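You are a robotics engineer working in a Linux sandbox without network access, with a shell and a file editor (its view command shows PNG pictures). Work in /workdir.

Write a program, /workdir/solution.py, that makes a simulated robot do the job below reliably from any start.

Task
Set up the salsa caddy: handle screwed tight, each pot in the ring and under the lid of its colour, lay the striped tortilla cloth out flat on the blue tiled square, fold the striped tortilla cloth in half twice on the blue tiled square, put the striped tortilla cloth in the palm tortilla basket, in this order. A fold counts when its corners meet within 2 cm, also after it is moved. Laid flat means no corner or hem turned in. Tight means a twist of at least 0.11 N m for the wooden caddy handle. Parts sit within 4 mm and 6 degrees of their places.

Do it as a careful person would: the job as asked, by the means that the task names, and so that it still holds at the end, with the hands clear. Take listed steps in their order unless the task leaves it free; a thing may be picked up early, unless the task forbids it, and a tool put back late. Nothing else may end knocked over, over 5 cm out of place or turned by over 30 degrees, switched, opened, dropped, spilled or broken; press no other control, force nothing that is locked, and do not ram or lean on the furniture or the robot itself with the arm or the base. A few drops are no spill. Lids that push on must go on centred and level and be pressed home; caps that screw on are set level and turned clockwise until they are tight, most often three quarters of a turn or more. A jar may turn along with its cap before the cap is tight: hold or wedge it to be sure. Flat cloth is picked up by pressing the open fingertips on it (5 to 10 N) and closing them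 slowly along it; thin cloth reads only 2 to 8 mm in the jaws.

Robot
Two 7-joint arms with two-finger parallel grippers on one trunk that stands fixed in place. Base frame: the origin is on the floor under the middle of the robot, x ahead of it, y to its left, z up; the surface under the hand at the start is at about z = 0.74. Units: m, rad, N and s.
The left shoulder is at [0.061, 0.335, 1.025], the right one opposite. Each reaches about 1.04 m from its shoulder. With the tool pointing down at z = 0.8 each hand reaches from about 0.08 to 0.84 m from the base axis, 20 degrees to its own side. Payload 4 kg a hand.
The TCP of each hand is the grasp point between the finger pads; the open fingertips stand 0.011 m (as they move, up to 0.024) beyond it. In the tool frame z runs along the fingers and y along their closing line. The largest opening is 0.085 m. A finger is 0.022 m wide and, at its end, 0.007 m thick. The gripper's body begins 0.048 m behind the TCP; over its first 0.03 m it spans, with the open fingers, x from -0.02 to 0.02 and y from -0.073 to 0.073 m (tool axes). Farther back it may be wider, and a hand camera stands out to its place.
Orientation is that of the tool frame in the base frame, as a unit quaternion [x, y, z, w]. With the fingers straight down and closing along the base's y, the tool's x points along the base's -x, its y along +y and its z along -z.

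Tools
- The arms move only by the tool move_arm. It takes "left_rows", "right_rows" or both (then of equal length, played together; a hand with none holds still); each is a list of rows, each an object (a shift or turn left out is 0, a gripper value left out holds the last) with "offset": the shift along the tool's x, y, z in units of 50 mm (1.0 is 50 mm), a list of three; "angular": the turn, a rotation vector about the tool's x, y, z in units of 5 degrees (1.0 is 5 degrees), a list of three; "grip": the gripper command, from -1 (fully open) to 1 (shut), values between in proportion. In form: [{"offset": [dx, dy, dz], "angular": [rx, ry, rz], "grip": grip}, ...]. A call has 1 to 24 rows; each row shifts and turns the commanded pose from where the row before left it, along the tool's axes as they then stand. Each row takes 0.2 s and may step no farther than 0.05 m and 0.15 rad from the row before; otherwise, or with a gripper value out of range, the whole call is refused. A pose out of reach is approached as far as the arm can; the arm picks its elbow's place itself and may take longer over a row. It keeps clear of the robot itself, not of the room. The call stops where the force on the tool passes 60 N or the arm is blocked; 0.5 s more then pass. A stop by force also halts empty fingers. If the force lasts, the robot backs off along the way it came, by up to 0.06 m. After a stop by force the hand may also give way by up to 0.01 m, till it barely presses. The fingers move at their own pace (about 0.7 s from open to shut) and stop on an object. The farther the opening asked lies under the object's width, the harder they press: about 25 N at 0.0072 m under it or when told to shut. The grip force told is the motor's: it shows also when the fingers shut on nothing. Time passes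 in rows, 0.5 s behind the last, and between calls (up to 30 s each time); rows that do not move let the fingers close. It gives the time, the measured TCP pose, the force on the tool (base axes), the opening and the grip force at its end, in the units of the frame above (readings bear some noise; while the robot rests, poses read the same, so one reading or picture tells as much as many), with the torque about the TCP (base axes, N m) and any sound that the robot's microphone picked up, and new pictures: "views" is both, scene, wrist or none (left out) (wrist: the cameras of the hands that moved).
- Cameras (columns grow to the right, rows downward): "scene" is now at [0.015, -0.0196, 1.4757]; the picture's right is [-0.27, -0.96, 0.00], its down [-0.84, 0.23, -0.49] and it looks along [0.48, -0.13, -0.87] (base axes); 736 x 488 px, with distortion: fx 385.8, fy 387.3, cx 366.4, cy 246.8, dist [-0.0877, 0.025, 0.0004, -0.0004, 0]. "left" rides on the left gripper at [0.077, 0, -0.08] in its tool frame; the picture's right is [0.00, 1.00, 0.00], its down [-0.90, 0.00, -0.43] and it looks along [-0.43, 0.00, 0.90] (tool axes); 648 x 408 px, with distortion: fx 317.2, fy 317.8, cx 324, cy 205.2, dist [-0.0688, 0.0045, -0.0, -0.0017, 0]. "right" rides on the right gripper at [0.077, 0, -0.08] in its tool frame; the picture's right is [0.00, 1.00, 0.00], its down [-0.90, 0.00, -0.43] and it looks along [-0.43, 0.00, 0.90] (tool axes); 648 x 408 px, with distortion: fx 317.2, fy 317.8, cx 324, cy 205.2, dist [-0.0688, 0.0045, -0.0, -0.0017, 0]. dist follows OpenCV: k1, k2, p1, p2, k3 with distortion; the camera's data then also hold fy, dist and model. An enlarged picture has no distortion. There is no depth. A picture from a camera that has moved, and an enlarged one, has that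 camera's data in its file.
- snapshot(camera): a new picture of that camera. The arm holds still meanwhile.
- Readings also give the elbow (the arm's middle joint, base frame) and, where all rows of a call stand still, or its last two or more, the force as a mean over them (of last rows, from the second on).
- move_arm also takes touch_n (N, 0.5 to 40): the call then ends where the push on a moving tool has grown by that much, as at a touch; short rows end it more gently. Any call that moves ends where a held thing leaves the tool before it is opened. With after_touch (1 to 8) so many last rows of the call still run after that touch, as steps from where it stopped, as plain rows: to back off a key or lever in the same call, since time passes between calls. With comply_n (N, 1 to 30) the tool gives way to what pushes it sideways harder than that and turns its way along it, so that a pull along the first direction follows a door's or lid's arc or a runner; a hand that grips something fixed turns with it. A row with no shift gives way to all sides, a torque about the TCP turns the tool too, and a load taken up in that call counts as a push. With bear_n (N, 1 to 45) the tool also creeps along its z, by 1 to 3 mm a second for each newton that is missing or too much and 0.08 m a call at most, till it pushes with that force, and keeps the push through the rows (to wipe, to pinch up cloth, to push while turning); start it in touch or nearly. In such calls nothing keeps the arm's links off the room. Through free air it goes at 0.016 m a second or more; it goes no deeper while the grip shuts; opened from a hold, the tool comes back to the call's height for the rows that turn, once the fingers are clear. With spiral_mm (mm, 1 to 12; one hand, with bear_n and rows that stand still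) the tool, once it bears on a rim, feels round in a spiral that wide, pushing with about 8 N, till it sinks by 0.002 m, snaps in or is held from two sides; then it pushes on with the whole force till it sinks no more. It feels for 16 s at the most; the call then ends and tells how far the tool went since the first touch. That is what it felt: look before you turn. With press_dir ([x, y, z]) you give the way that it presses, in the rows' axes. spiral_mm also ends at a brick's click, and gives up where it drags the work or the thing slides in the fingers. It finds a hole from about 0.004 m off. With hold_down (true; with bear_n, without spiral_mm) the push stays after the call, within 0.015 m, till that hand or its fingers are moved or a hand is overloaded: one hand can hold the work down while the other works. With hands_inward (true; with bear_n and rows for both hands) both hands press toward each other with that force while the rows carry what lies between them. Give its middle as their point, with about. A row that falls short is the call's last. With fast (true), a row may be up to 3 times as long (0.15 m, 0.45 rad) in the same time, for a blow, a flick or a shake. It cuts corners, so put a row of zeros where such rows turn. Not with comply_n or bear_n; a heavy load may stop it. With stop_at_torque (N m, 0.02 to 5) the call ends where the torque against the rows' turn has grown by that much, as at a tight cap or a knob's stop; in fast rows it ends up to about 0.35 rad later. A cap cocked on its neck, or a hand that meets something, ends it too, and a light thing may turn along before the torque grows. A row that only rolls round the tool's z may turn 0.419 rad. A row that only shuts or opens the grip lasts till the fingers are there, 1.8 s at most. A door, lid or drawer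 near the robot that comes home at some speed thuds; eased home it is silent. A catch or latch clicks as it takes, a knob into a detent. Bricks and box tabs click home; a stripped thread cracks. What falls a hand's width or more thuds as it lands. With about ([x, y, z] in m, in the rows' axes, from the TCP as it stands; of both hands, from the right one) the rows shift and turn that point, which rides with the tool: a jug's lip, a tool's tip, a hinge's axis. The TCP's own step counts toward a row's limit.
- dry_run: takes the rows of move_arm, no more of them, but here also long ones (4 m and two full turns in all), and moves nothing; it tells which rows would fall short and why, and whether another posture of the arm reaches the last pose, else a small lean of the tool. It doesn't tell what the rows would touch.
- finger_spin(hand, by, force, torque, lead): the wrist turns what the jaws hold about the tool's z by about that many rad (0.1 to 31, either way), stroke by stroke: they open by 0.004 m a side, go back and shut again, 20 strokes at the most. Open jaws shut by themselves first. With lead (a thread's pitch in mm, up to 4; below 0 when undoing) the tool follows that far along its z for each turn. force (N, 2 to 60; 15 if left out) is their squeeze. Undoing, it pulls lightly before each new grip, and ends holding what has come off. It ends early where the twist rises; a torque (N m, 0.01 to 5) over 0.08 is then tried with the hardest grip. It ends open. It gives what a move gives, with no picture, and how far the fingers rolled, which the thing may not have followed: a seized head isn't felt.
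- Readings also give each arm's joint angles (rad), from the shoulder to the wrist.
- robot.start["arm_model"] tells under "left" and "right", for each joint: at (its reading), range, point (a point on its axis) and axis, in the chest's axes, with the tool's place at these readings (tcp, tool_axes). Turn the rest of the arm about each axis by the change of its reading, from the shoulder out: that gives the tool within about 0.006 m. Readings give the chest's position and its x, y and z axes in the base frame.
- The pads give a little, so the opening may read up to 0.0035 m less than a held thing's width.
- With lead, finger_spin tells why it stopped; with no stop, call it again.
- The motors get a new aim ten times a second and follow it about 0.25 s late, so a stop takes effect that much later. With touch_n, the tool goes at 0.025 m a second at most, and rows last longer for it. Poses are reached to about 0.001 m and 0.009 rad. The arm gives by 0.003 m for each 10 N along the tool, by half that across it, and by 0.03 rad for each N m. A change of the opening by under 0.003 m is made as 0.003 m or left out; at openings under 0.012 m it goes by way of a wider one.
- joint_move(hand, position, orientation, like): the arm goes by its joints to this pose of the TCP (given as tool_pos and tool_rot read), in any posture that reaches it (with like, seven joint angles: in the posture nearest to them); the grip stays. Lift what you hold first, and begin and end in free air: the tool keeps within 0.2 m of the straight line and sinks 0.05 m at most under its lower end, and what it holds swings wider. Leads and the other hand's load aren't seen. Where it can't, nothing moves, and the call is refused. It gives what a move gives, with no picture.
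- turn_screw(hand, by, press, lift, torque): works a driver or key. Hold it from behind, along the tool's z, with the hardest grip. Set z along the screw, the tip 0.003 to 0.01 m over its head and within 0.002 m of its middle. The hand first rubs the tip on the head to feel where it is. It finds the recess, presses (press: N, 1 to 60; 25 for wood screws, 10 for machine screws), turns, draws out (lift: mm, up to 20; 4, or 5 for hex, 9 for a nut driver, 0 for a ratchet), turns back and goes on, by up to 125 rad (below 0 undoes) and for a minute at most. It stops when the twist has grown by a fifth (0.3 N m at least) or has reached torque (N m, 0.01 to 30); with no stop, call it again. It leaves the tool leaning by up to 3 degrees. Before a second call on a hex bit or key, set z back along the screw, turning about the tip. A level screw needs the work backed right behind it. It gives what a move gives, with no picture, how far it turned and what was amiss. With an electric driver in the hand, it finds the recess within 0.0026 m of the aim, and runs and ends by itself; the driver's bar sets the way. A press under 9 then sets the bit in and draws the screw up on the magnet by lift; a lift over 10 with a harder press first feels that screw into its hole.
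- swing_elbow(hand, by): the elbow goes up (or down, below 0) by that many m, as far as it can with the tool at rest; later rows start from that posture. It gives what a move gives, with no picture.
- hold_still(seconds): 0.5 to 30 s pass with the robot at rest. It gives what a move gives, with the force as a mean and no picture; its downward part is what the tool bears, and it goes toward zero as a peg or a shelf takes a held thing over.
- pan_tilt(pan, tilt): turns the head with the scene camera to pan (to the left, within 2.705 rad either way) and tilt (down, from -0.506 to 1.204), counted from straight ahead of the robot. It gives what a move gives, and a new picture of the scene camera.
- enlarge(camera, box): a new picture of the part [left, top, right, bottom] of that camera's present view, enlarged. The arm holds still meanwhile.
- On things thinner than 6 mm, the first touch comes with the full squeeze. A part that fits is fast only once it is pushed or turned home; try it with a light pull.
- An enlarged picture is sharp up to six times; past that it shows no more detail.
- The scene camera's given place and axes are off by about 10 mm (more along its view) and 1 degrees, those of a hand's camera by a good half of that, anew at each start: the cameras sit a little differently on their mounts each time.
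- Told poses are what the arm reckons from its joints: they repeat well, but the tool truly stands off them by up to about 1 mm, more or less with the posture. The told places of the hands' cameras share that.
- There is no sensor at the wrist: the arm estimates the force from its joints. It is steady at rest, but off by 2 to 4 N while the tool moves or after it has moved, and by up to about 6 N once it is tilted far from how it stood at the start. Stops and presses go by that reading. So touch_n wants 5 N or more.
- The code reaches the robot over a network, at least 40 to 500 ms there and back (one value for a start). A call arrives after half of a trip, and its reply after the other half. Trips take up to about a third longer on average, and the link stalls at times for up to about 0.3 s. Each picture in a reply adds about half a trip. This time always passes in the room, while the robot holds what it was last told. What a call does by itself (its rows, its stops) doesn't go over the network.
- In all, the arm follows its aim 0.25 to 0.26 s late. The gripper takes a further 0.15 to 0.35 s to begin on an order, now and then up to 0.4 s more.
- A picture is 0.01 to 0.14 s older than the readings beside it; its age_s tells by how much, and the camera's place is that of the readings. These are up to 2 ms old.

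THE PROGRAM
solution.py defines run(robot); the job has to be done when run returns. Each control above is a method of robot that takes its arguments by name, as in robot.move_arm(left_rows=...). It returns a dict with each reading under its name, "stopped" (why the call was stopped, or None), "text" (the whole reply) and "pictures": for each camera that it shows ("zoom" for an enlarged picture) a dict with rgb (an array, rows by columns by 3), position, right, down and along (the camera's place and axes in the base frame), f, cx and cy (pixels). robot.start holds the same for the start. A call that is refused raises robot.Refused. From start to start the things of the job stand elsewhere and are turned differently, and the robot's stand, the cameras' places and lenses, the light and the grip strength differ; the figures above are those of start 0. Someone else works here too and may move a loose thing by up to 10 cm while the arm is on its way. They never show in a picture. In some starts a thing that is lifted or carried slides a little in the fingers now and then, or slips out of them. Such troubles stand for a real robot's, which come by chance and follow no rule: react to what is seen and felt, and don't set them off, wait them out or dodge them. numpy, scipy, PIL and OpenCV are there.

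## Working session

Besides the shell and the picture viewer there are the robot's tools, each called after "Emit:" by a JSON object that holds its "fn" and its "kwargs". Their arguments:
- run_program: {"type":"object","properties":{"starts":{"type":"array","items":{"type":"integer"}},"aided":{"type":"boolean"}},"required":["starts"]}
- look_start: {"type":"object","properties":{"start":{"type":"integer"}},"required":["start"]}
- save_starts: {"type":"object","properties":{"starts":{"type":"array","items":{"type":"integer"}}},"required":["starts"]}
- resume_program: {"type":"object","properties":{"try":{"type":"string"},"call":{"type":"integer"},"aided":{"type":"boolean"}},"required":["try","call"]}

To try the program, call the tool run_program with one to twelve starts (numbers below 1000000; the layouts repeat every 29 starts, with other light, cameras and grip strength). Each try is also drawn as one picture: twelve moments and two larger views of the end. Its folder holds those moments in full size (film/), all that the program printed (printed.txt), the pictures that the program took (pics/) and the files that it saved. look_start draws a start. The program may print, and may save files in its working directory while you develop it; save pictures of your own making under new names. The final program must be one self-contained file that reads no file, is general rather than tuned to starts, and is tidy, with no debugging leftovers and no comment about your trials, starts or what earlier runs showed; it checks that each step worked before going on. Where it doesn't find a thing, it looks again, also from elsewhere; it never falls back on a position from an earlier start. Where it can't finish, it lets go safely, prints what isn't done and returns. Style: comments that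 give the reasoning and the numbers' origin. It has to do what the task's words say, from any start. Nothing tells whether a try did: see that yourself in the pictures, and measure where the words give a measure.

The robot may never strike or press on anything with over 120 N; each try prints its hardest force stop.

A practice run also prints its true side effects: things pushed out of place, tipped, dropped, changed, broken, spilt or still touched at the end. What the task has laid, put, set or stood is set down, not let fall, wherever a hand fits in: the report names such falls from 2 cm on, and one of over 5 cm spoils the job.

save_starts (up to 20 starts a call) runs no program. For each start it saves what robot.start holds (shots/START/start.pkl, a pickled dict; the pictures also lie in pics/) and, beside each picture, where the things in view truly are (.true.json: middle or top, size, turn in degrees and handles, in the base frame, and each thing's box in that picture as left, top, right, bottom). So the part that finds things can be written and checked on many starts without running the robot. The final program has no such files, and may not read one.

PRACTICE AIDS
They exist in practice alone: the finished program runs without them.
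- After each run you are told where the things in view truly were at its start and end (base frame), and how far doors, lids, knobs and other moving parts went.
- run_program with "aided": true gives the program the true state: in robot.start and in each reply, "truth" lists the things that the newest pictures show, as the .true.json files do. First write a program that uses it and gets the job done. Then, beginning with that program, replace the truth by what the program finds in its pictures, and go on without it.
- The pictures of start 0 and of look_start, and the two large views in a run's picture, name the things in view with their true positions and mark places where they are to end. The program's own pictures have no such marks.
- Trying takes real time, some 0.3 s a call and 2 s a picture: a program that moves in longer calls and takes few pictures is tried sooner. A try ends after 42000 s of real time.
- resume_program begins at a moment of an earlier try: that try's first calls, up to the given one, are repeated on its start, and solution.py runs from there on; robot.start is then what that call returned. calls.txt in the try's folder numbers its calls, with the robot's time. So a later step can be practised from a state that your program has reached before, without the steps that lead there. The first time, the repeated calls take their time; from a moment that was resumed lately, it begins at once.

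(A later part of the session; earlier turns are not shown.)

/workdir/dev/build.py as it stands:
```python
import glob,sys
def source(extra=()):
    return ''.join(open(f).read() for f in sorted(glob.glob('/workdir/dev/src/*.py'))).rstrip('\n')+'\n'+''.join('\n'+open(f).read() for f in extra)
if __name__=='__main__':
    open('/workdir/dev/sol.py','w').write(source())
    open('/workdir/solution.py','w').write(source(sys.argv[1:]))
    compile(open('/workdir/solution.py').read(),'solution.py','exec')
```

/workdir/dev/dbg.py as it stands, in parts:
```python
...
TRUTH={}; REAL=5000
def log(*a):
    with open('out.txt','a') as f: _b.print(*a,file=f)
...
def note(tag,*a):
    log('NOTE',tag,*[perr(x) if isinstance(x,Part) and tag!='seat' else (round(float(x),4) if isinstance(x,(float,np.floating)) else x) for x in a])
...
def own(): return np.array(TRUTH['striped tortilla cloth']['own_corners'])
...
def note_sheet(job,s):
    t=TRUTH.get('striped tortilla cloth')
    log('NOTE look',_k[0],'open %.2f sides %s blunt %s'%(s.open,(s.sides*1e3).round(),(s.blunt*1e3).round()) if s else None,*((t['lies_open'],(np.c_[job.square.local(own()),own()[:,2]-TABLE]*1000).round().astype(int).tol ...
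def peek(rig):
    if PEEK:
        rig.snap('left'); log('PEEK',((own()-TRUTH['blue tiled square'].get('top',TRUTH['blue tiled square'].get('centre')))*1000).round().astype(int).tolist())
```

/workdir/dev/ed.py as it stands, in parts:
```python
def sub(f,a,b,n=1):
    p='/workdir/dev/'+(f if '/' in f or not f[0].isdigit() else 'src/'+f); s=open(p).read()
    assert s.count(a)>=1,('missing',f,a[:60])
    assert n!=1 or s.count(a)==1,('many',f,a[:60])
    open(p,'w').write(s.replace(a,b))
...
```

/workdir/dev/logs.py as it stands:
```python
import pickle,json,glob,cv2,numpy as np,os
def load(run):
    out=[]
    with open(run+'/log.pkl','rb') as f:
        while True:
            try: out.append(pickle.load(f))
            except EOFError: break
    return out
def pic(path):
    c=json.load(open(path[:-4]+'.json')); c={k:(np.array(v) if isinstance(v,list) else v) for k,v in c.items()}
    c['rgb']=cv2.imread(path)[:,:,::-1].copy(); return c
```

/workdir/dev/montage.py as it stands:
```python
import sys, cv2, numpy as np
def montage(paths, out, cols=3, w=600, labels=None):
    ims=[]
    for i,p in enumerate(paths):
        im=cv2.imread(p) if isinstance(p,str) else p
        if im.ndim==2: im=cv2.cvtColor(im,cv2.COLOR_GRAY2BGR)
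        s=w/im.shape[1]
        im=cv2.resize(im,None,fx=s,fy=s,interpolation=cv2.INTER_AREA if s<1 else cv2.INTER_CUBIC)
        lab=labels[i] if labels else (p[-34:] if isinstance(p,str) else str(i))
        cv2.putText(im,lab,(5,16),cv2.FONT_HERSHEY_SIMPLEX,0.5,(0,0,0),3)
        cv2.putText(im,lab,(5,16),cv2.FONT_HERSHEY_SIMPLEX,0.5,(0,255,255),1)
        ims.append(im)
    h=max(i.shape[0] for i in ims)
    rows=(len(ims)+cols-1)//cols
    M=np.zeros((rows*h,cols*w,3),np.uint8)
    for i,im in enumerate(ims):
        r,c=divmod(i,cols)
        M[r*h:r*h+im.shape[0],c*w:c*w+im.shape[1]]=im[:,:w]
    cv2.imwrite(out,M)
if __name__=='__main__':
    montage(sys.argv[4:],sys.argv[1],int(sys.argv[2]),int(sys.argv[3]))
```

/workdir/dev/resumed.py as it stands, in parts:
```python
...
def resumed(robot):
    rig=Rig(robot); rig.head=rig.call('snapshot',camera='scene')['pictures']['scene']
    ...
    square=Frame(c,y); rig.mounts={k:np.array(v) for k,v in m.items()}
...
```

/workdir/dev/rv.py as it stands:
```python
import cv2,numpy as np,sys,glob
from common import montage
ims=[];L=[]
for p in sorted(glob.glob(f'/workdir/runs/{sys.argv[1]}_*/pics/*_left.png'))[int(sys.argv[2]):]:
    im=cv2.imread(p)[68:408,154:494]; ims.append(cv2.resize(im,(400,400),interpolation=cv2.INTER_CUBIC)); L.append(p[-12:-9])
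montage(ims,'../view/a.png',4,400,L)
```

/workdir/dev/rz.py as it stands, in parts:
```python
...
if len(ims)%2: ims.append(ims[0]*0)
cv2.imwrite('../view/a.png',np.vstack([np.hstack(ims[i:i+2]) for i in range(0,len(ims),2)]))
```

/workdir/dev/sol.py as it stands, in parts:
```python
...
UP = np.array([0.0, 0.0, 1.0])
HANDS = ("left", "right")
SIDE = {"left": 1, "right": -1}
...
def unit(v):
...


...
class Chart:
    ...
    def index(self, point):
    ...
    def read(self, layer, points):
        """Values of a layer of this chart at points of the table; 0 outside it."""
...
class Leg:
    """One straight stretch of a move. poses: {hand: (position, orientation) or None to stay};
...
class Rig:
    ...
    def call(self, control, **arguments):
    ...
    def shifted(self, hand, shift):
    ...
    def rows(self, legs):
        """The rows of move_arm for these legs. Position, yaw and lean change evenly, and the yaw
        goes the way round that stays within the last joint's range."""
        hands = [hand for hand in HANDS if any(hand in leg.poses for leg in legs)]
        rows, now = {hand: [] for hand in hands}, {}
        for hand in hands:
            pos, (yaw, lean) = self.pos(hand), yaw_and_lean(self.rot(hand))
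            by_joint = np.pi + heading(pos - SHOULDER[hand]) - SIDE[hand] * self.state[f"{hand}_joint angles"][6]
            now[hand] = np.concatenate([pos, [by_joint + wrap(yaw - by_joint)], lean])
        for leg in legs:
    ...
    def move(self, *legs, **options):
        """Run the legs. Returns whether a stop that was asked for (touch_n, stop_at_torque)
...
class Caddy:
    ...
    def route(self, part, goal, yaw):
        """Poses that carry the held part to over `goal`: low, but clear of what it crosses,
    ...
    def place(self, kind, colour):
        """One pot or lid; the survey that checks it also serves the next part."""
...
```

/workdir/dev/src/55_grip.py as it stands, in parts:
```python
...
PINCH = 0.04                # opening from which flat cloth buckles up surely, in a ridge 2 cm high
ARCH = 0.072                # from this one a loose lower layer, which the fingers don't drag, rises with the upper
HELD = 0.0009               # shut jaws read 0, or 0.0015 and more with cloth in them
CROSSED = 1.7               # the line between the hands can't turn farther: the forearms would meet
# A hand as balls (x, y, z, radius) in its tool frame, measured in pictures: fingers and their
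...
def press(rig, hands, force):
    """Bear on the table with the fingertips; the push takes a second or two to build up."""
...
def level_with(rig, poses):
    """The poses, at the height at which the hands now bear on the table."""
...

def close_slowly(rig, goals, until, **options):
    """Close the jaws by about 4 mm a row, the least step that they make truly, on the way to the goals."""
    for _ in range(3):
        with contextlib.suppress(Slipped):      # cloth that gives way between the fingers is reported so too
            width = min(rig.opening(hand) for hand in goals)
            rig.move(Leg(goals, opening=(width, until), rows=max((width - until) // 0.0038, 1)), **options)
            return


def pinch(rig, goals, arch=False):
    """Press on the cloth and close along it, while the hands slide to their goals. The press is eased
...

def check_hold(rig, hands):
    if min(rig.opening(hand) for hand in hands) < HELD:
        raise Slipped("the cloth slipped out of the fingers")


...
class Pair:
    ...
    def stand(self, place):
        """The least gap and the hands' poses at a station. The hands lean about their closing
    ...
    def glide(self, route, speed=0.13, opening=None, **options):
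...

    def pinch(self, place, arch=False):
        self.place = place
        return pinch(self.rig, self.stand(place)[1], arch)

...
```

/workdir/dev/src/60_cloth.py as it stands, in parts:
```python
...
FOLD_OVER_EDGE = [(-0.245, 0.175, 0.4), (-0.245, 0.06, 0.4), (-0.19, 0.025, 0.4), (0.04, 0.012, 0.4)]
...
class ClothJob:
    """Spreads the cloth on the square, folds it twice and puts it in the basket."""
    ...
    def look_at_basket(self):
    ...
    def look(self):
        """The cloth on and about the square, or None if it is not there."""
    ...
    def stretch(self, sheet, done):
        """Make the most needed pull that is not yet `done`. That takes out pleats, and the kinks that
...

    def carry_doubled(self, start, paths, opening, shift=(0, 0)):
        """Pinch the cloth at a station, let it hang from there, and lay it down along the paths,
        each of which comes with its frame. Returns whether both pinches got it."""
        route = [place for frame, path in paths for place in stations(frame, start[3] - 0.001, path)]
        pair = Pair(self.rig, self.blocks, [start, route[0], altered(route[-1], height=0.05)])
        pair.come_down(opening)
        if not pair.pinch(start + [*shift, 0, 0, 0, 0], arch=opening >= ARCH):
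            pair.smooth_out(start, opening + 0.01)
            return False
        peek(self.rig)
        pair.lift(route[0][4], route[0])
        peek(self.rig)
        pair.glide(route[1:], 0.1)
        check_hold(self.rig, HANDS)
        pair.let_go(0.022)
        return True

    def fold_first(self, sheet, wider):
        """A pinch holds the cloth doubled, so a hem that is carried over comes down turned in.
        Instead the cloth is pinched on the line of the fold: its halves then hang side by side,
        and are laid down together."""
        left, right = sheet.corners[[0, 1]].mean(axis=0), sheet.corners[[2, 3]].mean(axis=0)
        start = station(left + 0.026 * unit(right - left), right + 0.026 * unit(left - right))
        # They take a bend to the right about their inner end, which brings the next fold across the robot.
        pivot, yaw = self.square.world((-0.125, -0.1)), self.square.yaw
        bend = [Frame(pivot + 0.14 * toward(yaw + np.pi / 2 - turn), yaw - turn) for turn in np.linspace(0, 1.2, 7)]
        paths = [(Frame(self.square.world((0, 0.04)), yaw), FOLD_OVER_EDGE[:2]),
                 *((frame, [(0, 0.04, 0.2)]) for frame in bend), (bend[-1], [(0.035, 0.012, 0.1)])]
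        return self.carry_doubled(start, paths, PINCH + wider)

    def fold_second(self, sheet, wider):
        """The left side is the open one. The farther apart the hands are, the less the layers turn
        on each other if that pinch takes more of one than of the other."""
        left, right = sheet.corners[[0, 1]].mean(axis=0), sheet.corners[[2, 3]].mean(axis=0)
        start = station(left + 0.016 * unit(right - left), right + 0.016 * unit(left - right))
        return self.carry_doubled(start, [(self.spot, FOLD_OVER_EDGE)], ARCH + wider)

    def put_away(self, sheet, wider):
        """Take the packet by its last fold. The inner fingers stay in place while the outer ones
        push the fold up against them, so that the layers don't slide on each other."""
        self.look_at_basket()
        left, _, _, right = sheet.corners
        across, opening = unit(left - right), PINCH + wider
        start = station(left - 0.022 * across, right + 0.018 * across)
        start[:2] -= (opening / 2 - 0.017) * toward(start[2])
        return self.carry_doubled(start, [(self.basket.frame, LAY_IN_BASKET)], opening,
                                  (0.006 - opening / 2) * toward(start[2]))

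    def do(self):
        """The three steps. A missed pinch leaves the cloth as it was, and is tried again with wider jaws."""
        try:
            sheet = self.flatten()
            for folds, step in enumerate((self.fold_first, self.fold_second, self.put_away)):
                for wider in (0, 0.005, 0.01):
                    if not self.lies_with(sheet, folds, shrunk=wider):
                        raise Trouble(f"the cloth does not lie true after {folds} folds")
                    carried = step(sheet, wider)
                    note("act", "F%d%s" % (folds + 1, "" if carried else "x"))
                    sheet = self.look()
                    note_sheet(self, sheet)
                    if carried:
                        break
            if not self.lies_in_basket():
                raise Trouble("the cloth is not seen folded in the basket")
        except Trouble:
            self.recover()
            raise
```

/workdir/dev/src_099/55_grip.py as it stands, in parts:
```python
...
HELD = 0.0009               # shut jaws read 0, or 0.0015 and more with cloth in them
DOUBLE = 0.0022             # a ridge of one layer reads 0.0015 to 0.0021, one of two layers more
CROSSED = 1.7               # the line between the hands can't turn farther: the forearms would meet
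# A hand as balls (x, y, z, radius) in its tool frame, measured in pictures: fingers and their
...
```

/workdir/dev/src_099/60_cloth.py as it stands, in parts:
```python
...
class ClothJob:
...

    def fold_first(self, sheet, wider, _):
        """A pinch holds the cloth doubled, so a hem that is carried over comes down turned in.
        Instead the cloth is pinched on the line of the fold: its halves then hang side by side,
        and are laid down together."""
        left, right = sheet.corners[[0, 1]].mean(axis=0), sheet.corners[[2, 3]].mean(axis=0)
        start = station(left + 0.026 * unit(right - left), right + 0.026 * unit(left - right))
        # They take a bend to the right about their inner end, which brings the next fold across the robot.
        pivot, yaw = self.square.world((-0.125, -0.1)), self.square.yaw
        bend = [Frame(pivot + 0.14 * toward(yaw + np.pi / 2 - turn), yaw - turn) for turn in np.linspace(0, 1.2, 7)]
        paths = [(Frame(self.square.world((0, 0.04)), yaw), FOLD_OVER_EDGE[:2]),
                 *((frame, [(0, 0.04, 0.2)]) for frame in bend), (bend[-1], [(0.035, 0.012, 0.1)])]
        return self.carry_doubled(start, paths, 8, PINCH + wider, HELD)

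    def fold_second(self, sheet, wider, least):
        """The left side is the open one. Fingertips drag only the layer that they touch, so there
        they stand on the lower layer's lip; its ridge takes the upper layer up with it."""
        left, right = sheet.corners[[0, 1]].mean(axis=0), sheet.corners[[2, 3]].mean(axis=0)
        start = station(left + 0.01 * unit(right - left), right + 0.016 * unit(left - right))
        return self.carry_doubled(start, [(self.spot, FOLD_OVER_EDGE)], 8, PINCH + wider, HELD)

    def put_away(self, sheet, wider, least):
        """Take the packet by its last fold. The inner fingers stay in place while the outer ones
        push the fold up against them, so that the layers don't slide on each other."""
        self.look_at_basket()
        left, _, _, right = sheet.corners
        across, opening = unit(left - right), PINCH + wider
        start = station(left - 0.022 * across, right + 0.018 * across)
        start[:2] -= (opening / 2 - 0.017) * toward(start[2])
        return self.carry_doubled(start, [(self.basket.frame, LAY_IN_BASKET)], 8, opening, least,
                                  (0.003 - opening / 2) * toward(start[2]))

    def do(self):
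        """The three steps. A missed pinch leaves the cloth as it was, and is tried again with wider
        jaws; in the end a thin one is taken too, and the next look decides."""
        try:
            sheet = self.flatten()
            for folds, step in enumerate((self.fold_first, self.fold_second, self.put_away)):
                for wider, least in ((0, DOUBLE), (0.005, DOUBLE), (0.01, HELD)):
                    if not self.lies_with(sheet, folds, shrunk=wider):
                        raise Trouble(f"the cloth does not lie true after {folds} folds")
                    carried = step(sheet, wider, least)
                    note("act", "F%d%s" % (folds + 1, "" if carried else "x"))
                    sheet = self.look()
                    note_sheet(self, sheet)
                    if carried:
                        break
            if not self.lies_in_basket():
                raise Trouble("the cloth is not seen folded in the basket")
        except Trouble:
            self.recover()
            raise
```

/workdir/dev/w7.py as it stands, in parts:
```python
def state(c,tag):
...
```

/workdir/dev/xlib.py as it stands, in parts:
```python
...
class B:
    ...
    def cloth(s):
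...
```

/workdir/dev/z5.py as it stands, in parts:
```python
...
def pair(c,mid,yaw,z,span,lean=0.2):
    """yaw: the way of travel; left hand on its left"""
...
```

```bash
cd /workdir/dev; cp -r src src_102; cat ed.py; python3 - <<'E'
import re
p='/workdir/dev/src/55_grip.py'; s=open(p).read()
a=s.index('def close_slowly'); b=s.index('def check_hold')
s=s[:a]+'''def pinch(rig, goals, force=7, ease=False):
    """Press on the cloth and close slowly along it, while the hands slide to their goals. A single
    layer would climb up outside the fingers in the last 0.012 m, and keep a kink; for it, `ease` the
    press there. Returns whether every hand has got some cloth."""
    hands, until = list(goals), 0.012 if ease else 0
    press(rig, hands, force)
    goals = level_with(rig, goals)
    for _ in range(3):
        with contextlib.suppress(Slipped):      # a heap that gives way between the fingers is reported so too
            width = max(rig.opening(hand) for hand in hands)
            legs = [Leg(goals, opening=(width, until), rows=max(1, (width - until) / 0.0041))]
            if ease:
                rig.move(*legs, bear_n=force)
                rig.move(*(Leg({hand: rig.shifted(hand, rise * UP) for hand in hands}, opening=opening, rows=rows)
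                           for rise, opening, rows in ((0.0025, None, 1), (0.0035, 0.005, 3), (0.005, 0, 4))))
            else:
                rig.move(*legs, Leg(dict.fromkeys(hands), rows=5), bear_n=force)    # the squeeze lags by up to a second
            break
    note("pinch", [rig.opening(hand) for hand in hands], [rig.state[hand + "_finger_force"] for hand in hands])
    return min(rig.opening(hand) for hand in hands) > HELD


'''+s[b:]
s=re.sub(r'ARCH = .*\n','',s)
s=s.replace("CROSSED = 1.7","DOUBLE = 0.0022             # a ridge of one layer reads 0.0015 to 0.0021, one of two layers more\nCROSSED = 1.7")
s=s.replace('''    def pinch(self, place, arch=False):
        self.place = place
        return pinch(self.rig, self.stand(place)[1], arch)''','''    def pinch(self, place, force=7, ease=False):
        self.place = place
        return pinch(self.rig, self.stand(place)[1], force, ease)''')
open(p,'w').write(s)
p='/workdir/dev/src/60_cloth.py'; s=open(p).read()
s=s.replace('def carry_doubled(self, start, paths, opening, shift=(0, 0)):','def carry_doubled(self, start, paths, force, opening, least=HELD, shift=(0, 0), ease=False):')
s=s.replace('if not pair.pinch(start + [*shift, 0, 0, 0, 0], arch=opening >= ARCH):','if not pair.pinch(start + [*shift, 0, 0, 0, 0], force, ease) or self.rig.opening("left") < least:')
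s=s.replace("        peek(self.rig)\n        pair.glide(route[1:], 0.1)","        peek(self.rig)\n        hanging(pair)\n        pair.glide(route[1:], 0.1)")
s=s.replace('def fold_first(self, sheet, wider):','def fold_first(self, sheet, wider, _):').replace('return self.carry_doubled(start, paths, PINCH + wider)','return self.carry_doubled(start, paths, 8, PINCH + wider, ease=True)')
s=s.replace('def fold_second(self, sheet, wider):','def fold_second(self, sheet, wider, least):').replace('left + 0.016 * unit(right - left), right + 0.016','left + 0.03 * unit(right - left), right + 0.016').replace('[(self.spot, FOLD_OVER_EDGE)], ARCH + wider)','[(self.spot, FOLD_OVER_EDGE)], 16, PINCH + 0.005 + wider, least)')
s=s.replace('def put_away(self, sheet, wider):','def put_away(self, sheet, wider, least):').replace('''LAY_IN_BASKET)], opening,
                                  (0.006 - opening / 2)''','''LAY_IN_BASKET)], 8, opening, least,
                                  (0.003 - opening / 2)''')
s=s.replace("for wider in (0, 0.005, 0.01):","for wider, least in ((0, DOUBLE), (0.005, DOUBLE), (0.01, HELD)):").replace("carried = step(sheet, wider)","carried = step(sheet, wider, least)")
open(p,'w').write(s)
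E
echo "def hanging(pair): pass" >> dbg.py
cat > a5.py <<'E'
PEEK=True
_h=[0]
def hanging(pair):
    _h[0]+=1
    if _h[0]>1: return
    rig=pair.rig
    rig.call('hold_still',seconds=10); note('act','waited'); peek(rig)
    base={h:rig.shifted(h,0*UP) for h in HANDS}
    at=lambda d,z=0:{h:(base[h][0]+[0,d-SIDE[h]*(pair.place[3]/2-np.sqrt((pair.place[3]/2)**2-z*z)),SIDE[h]*z+abs(z)],base[h][1]) for h in HANDS}
    rig.move(*[Leg(at(d),0.24) for d in (.02,-.02,.02,-.02,.015,-.01,.005,0)],Leg(dict.fromkeys(HANDS),rows=5)); note('act','shaken'); peek(rig)
    rig.move(Leg(at(0,.04),.1),Leg(dict.fromkeys(HANDS),rows=3)); note('act','tilted'); peek(rig)
    rig.move(Leg(at(0,0),.1),Leg(dict.fromkeys(HANDS),rows=3)); note('act','level'); peek(rig)
def run(robot):
    rig,sq=resumed(robot)
    try:
        c=ClothJob(rig,sq,np.array(TRUTH['stone caddy base']['centre'][:2]))
        sheet=c.look(); c.look_at_basket(); note_sheet(c,sheet)
        c.stretch(sheet,set()); sheet=c.look(); note_sheet(c,sheet)
        c.flatten=lambda:sheet
        c.do(); log('NOTE DONE')
    except Exception: log(_tb.format_exc())
    o=own(); log('NOTE act END %.0f'%(1e3*np.linalg.norm(o[:,None]-o,axis=2).max()))
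E
python3 build.py dbg.py resumed.py a5.py
```

```text
def sub(f,a,b,n=1):
    p='/workdir/dev/'+(f if '/' in f or not f[0].isdigit() else 'src/'+f); s=open(p).read()
    assert s.count(a)>=1,('missing',f,a[:60])
    assert n!=1 or s.count(a)==1,('many',f,a[:60])
    open(p,'w').write(s.replace(a,b))
def between(f,a,b,new):
    p='/workdir/dev/'+(f if '/' in f or not f[0].isdigit() else 'src/'+f); s=open(p).read()
    i=s.index(a); j=s.index(b,i+1) if b else len(s)
    open(p,'w').write(s[:i]+new+s[j:])
```

Emit:
{"fn": "resume_program", "kwargs": {"try": "073_start130", "call": 96, "aided": true}}

```text
start 130: the program ran to its end; ended at 401 s after 84 calls; force stops 0; side effects: none; picture: runs/103_start130/film.png
truly, at the start (base frame, m): stone caddy base middle [0.559, -0.22, 0.756], turned -84.0 degrees; red salsa pot middle [0.363, -0.186, 0.769], turned 141.0 degrees; red pot lid middle [0.283, -0.288, 0.763], turned -88.0 degrees; green salsa pot middle [0.275, -0.47, 0.769], turned 65.0 degrees; green pot lid middle [0.285, -0.366, 0.763], turned -88.0 degrees; white cream pot middle [0.365, -0.363, 0.769], turned -88.0 degrees; white pot lid middle [0.28, -0.21, 0.763], turned -88.0 degrees; wooden caddy handle middle [0.357, -0.442, 0.81], turned -88.0 degrees; striped tortilla cloth middle [0.605, 0.383, 0.756], its own corners [[0.729, 0.35, 0.766], [0.675, 0.429, 0.743], [0.564, 0.349, 0.747], [0.629, 0.351, 0.747]], 24% lying open; blue tiled square top [0.415, 0.03, 0.74], turned 90.0 degrees; tortilla basket top [0.34, 0.361, 0.745], turned -88.0 degrees; palm tortilla basket middle [0.34, 0.361, 0.76], turned -88.0 degrees; caddy leaflet middle [0.821, -0.075, 0.873], turned -90.0 degrees; purple prep board middle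 [0.324, -0.322, 0.744], turned -88.0 degrees
truly, at the end (base frame, m): stone caddy base middle [0.559, -0.22, 0.756], turned -84.0 degrees; red salsa pot middle [0.363, -0.186, 0.769], turned 141.0 degrees; red pot lid middle [0.283, -0.288, 0.763], turned -88.0 degrees; green salsa pot middle [0.275, -0.47, 0.769], turned 65.0 degrees; green pot lid middle [0.285, -0.366, 0.763], turned -88.0 degrees; white cream pot middle [0.365, -0.363, 0.769], turned -88.0 degrees; white pot lid middle [0.28, -0.21, 0.763], turned -88.0 degrees; wooden caddy handle middle [0.357, -0.442, 0.81], turned -88.0 degrees; striped tortilla cloth middle [0.338, 0.349, 0.753], its own corners [[0.244, 0.361, 0.765], [0.248, 0.369, 0.765], [0.273, 0.427, 0.751], [0.27, 0.419, 0.747]], 27% lying open; blue tiled square top [0.415, 0.03, 0.74], turned 90.0 degrees; tortilla basket top [0.34, 0.361, 0.745], turned -88.0 degrees; palm tortilla basket middle [0.34, 0.361, 0.76], turned -88.0 degrees; purple prep board middle [0.324, -0.322, 0.744], turned -88.0 degrees
```

```bash
cd /workdir/dev; cat > rq.sh <<'E'
cat ../runs/$1*/out.txt | grep "PEEK\|NOTE pinch\|NOTE lifted\|NOTE look\|NOTE act\|PRINT\|Error\|Trouble" | cut -c1-190
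E
sh rq.sh 103; python3 rv.py 103 0
```

```text
NOTE look 1 open 0.98 sides [290. 291. 288. 289.] blunt [1. 3. 5. 4.] 0.98 [[143, 164, 1], [143, -127, 1], [-144, -138, 6], [-149, 159, 1]]
NOTE act S5:14x
NOTE act S5:14
NOTE look 2 open 0.97 sides [288. 287. 288. 294.] blunt [1. 3. 2. 6.] 0.98 [[143, 161, 1], [148, -134, 1], [-141, -135, 6], [-149, 159, 1]]
NOTE pinch [0.0017, 0.0017] [44.7, 44.8]
PEEK [[127, 165, 1], [132, -131, 1], [-125, -136, 6], [-134, 160, 1]]
NOTE lifted [0.0017, 0.0017]
PEEK [[-247, 190, 42], [-258, -101, 43], [-281, -102, 47], [-251, 184, 46]]
NOTE act waited
PEEK [[-243, 190, 42], [-257, -101, 43], [-280, -103, 47], [-248, 184, 46]]
NOTE act shaken
PEEK [[-244, 191, 42], [-257, -100, 42], [-280, -103, 47], [-248, 183, 46]]
NOTE act tilted
PEEK [[-283, 189, 131], [-248, -49, 47], [-268, -56, 52], [-283, 188, 133]]
NOTE act level
PEEK [[-248, 190, 42], [-257, -99, 43], [-280, -103, 48], [-249, 182, 46]]
NOTE act F1
NOTE look 3 open 0.49 sides [295. 145. 289. 147.] blunt [5. 5. 2. 3.] 0.51 [[114, 91, 1], [-164, -13, 1], [-165, -14, 6], [112, 90, 2]]
NOTE pinch [0.0024, 0.0051] [45.1, 8.6]
PEEK [[96, 85, 1], [-145, -8, 1], [-146, -9, 7], [89, 85, 1]]
NOTE lifted [0.0024, 0.002]
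PEEK [[-238, 102, 36], [-246, 93, 38], [-251, 97, 45], [-238, 96, 40]]
NOTE act F2
NOTE look 4 open 0.26 sides [152. 148. 147. 144.] blunt [4. 5. 3. 3.] 0.26 [[-88, 105, 2], [-89, 97, 3], [-84, 102, 9], [-81, 103, 1]]
NOTE pinch [0.0024, 0.0031] [13.2, 19.7]
PEEK [[-88, 104, 2], [-89, 96, 3], [-84, 102, 9], [-81, 103, 1]]
NOTE lifted [0.002, 0.0031]
PEEK [[-197, 339, 33], [-203, 331, 38], [-207, 387, 63], [-191, 384, 57]]
NOTE act F3
NOTE look 5 open 0.08 sides [164.  60. 136.  37.] blunt [8. 1. 5. 1.] 0.27 [[-170, 331, 25], [-166, 339, 25], [-141, 397, 11], [-144, 389, 7]]
NOTE look 6 open 0.28 sides [185. 159. 141. 147.] blunt [ 8. 37.  1.  1.] 0.27 [[-170, 331, 25], [-166, 339, 25], [-141, 397, 11], [-144, 389, 7]]
    raise Trouble("the cloth is not seen folded in the basket")
<run_path>.Trouble: the cloth is not seen folded in the basket
NOTE act END 73
```

View /workdir/view/a.png

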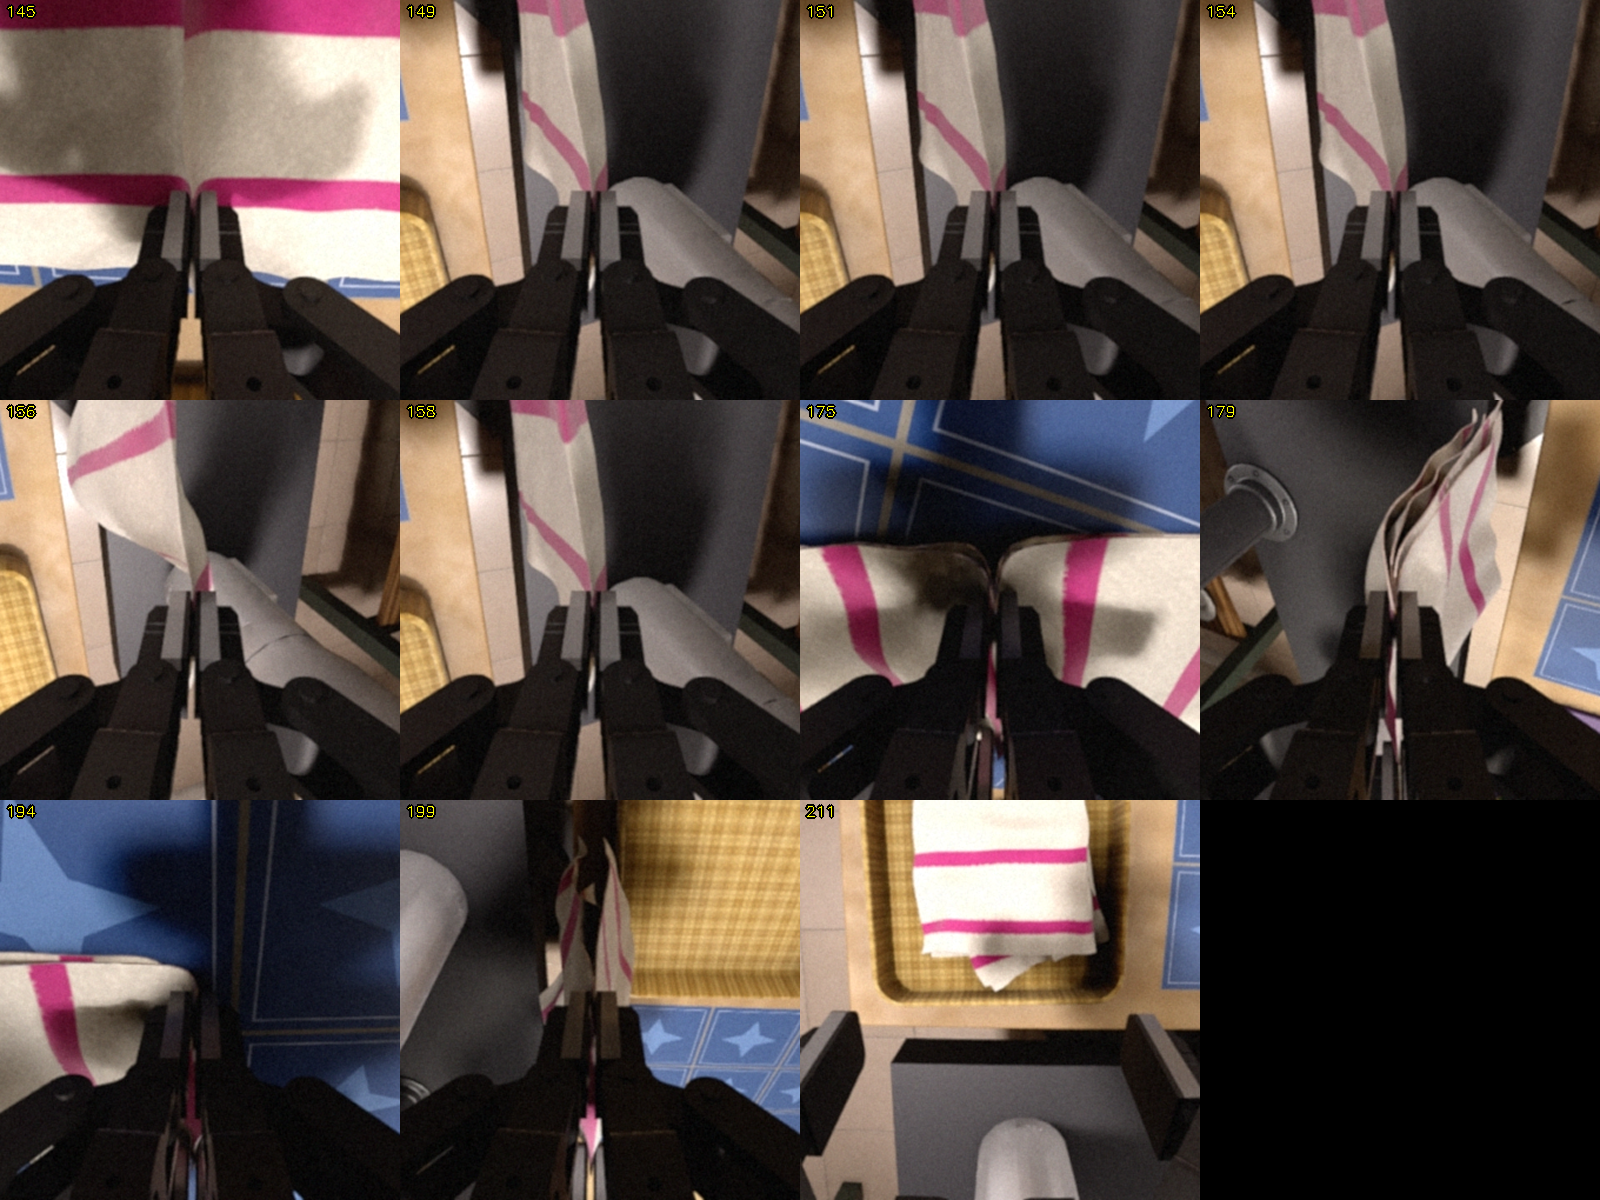

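```bash
cd /workdir/dev; awk '/NOTE act F2$/{f=1} f' ../runs/103_start130/out.txt | sed -n '1,/NOTE act F3$/p' | sed -E 's/Mz=[^ ]+ //g; s/q7=[^ ]+ e=\[[^]]*\]//g; s/move_arm //; s/real=[0-9]+//' | cut -c1-220 | head -24; grep -n "" ../runs/103_start130/calls.txt | sed -n '183,196p' | cut -c1-100; python3 - <<'E'
import cv2,numpy as np
ims=[]
for n in (175,194,199):
    im=cv2.imread(f'/workdir/runs/103_start130/pics/{n}_left.png')[150:330,234:414]; ims.append(cv2.resize(np.clip(im.astype(float)**.8*3.2,0,255).astype('uint8'),(540,540),interpolation=cv2.INTER_CUBIC))
cv2.imwrite('/workdir/view/a.png',np.hstack(ims))
E
```

```text
NOTE act F2
  #57 t=351.2   l[13] p=[0.46, 0.3977, 1.0498] F=[-1.0, 0.4, 1.1] o=0.0405 g=0.1  r[13] p=[0.4592, -0.362, 1.0496] F=[2.8, 0.2, -0.9] o=0.0401 g=0.1   
  #58 enlarge scene
NOTE look 4 open 0.26 sides [152. 148. 147. 144.] blunt [4. 5. 3. 3.] 0.26 [[-88, 105, 2], [-89, 97, 3], [-84, 102, 9], [-81, 103, 1]]
  #59 enlarge scene
NOTE basket 0.2147 [0.3384 0.3584] 0.0349
NOTE pair [ 0.4712  0.0539 -0.0353  0.1038  0.004   0.    ] (0, 0) 0.014
  #60 t=357.6   l[24] p=[0.4736, 0.1133, 0.7665] F=[0.1, -2.2, 1.9] o=0.0408 g=0.7  r[24] p=[0.4709, -0.0017, 0.7679] F=[0.7, 0.1, 0.7] o=0.0401 g=0.0   
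  #61 t=359.1  {'bear_n': 8} l[4] p=[0.4738, 0.1127, 0.766] F=[0.6, -1.0, 7.7] o=0.0408 g=1.0  r[4] p=[0.472, -0.0007, 0.7658] F=[0.0, -1.7, 7.8] o=0.0405 g=1.0   
  #62 t=360.5  {'bear_n': 8} l[4] p=[0.4738, 0.1127, 0.7661] F=[0.8, -1.8, 7.0] o=0.0408 g=1.1  r[4] p=[0.472, -0.0007, 0.7658] F=[-0.1, -1.8, 8.0] o=0.0405 g=1.7   
  #63 t=364.1  {'bear_n': 8} l[15] p=[0.4574, 0.1118, 0.7678] F=[1.1, 0.2, 8.2] o=0.0024 g=13.2  r[15] p=[0.4542, -0.0005, 0.767] F=[1.3, -1.7, 8.1] o=0.0031 g=19.7   
NOTE pinch [0.0024, 0.0031] [13.2, 19.7]
  #64 snapshot left
PEEK [[-88, 104, 2], [-89, 96, 3], [-84, 102, 9], [-81, 103, 1]]
  #65 t=370.0   l[24] p=[0.3296, 0.2728, 0.9588] F=[0.2, -3.3, -0.4] o=0.002 g=11.7  r[24] p=[0.3303, 0.1559, 0.9595] F=[1.5, 0.6, -0.2] o=0.0031 g=19.4   
  #66 t=372.0   l[7] p=[0.2199, 0.4119, 0.959] F=[-0.5, 0.4, 0.6] o=0.002 g=12.0  r[7] p=[0.2239, 0.2956, 0.9602] F=[0.4, -1.3, -2.9] o=0.0031 g=19.3   
  #67 t=373.2   l[3] p=[0.2208, 0.4115, 0.959] F=[-0.3, 0.7, 0.3] o=0.002 g=12.1  r[3] p=[0.2235, 0.2954, 0.9607] F=[1.0, 0.0, -1.0] o=0.0031 g=19.7   
NOTE lifted [0.002, 0.0031]
  #68 snapshot left
PEEK [[-197, 339, 33], [-203, 331, 38], [-207, 387, 63], [-191, 384, 57]]
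  #69 t=377.6   l[17] p=[0.403, 0.4176, 0.7766] F=[-0.9, -0.5, 0.0] o=0.002 g=12.4  r[17] p=[0.407, 0.3065, 0.777] F=[0.2, 0.0, -0.5] o=0.0031 g=19.5   
  #70 t=379.7   l[4] p=[0.4031, 0.4179, 0.7767] F=[-0.9, -0.7, 0.1] o=0.0221 g=0.1  r[4] p=[0.407, 0.3063, 0.777] F=[0.3, -0.2, -0.5] o=0.0221 g=0.1   
  #71 t=380.5   l[1] p=[0.4021, 0.4165, 0.7882] F=[0.1, 0.0, 0.9] o=0.0221 g=0.0  r[1] p=[0.4064, 0.3065, 0.7879] F=[-0.8, -0.1, -3.3] o=0.0221 g=0.0   
  #72 t=382.6   l[7] p=[0.4024, 0.4179, 0.9236] F=[-1.0, 1.2, 1.1] o=0.0401 g=0.1  r[7] p=[0.406, 0.3048, 0.9237] F=[-0.8, -0.1, -1.0] o=0.0401 g=0.0   
```

View /workdir/view/a.png

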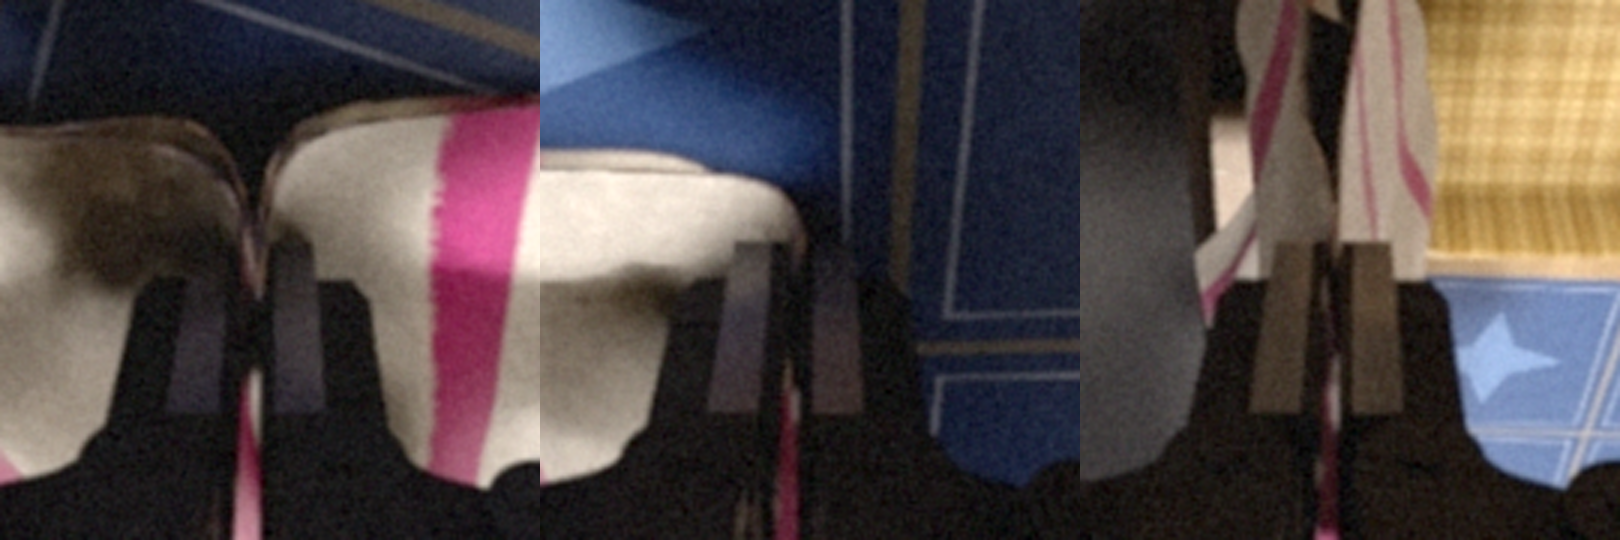

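```bash
cd /workdir/dev; cat > pz.py <<'E'
"""pz.py run,.. : the two peeks of the last put-away"""
import sys,glob,re,cv2,numpy as np
from common import montage
ims=[];L=[]
for r in sys.argv[1:]:
    run=glob.glob('/workdir/runs/'+r.replace(':','_start'))[0]
    ps=sorted(glob.glob(run+'/pics/*_left.png'),key=lambda p:int(p.split('/')[-1].split('_')[0]))
    T=open(run+'/out.txt').read().split('\n'); snaps=[i for i,l in enumerate(T) if 'snapshot left' in l]
    pk=[k for k,i in enumerate(snaps) if T[i+1].startswith('PEEK') and np.array(eval(T[i+1][5:]))[:,1].mean()>250]
    if not pk: continue
    k=pk[-1]-len(snaps)
    for p in (ps[k-1],ps[k]):
        im=cv2.imread(p)[90:330,204:444]; ims.append(cv2.resize(np.clip(im.astype(float)**.8*3.2,0,255).astype('uint8'),(400,400),interpolation=cv2.INTER_CUBIC)); L.append(r)
montage(ims,'../view/a.png',4,400,L)
E
python3 pz.py 093:186 093:193 093:194 093:197 092:130 091:130 078:132 079:181
```

```text
(no output)
```

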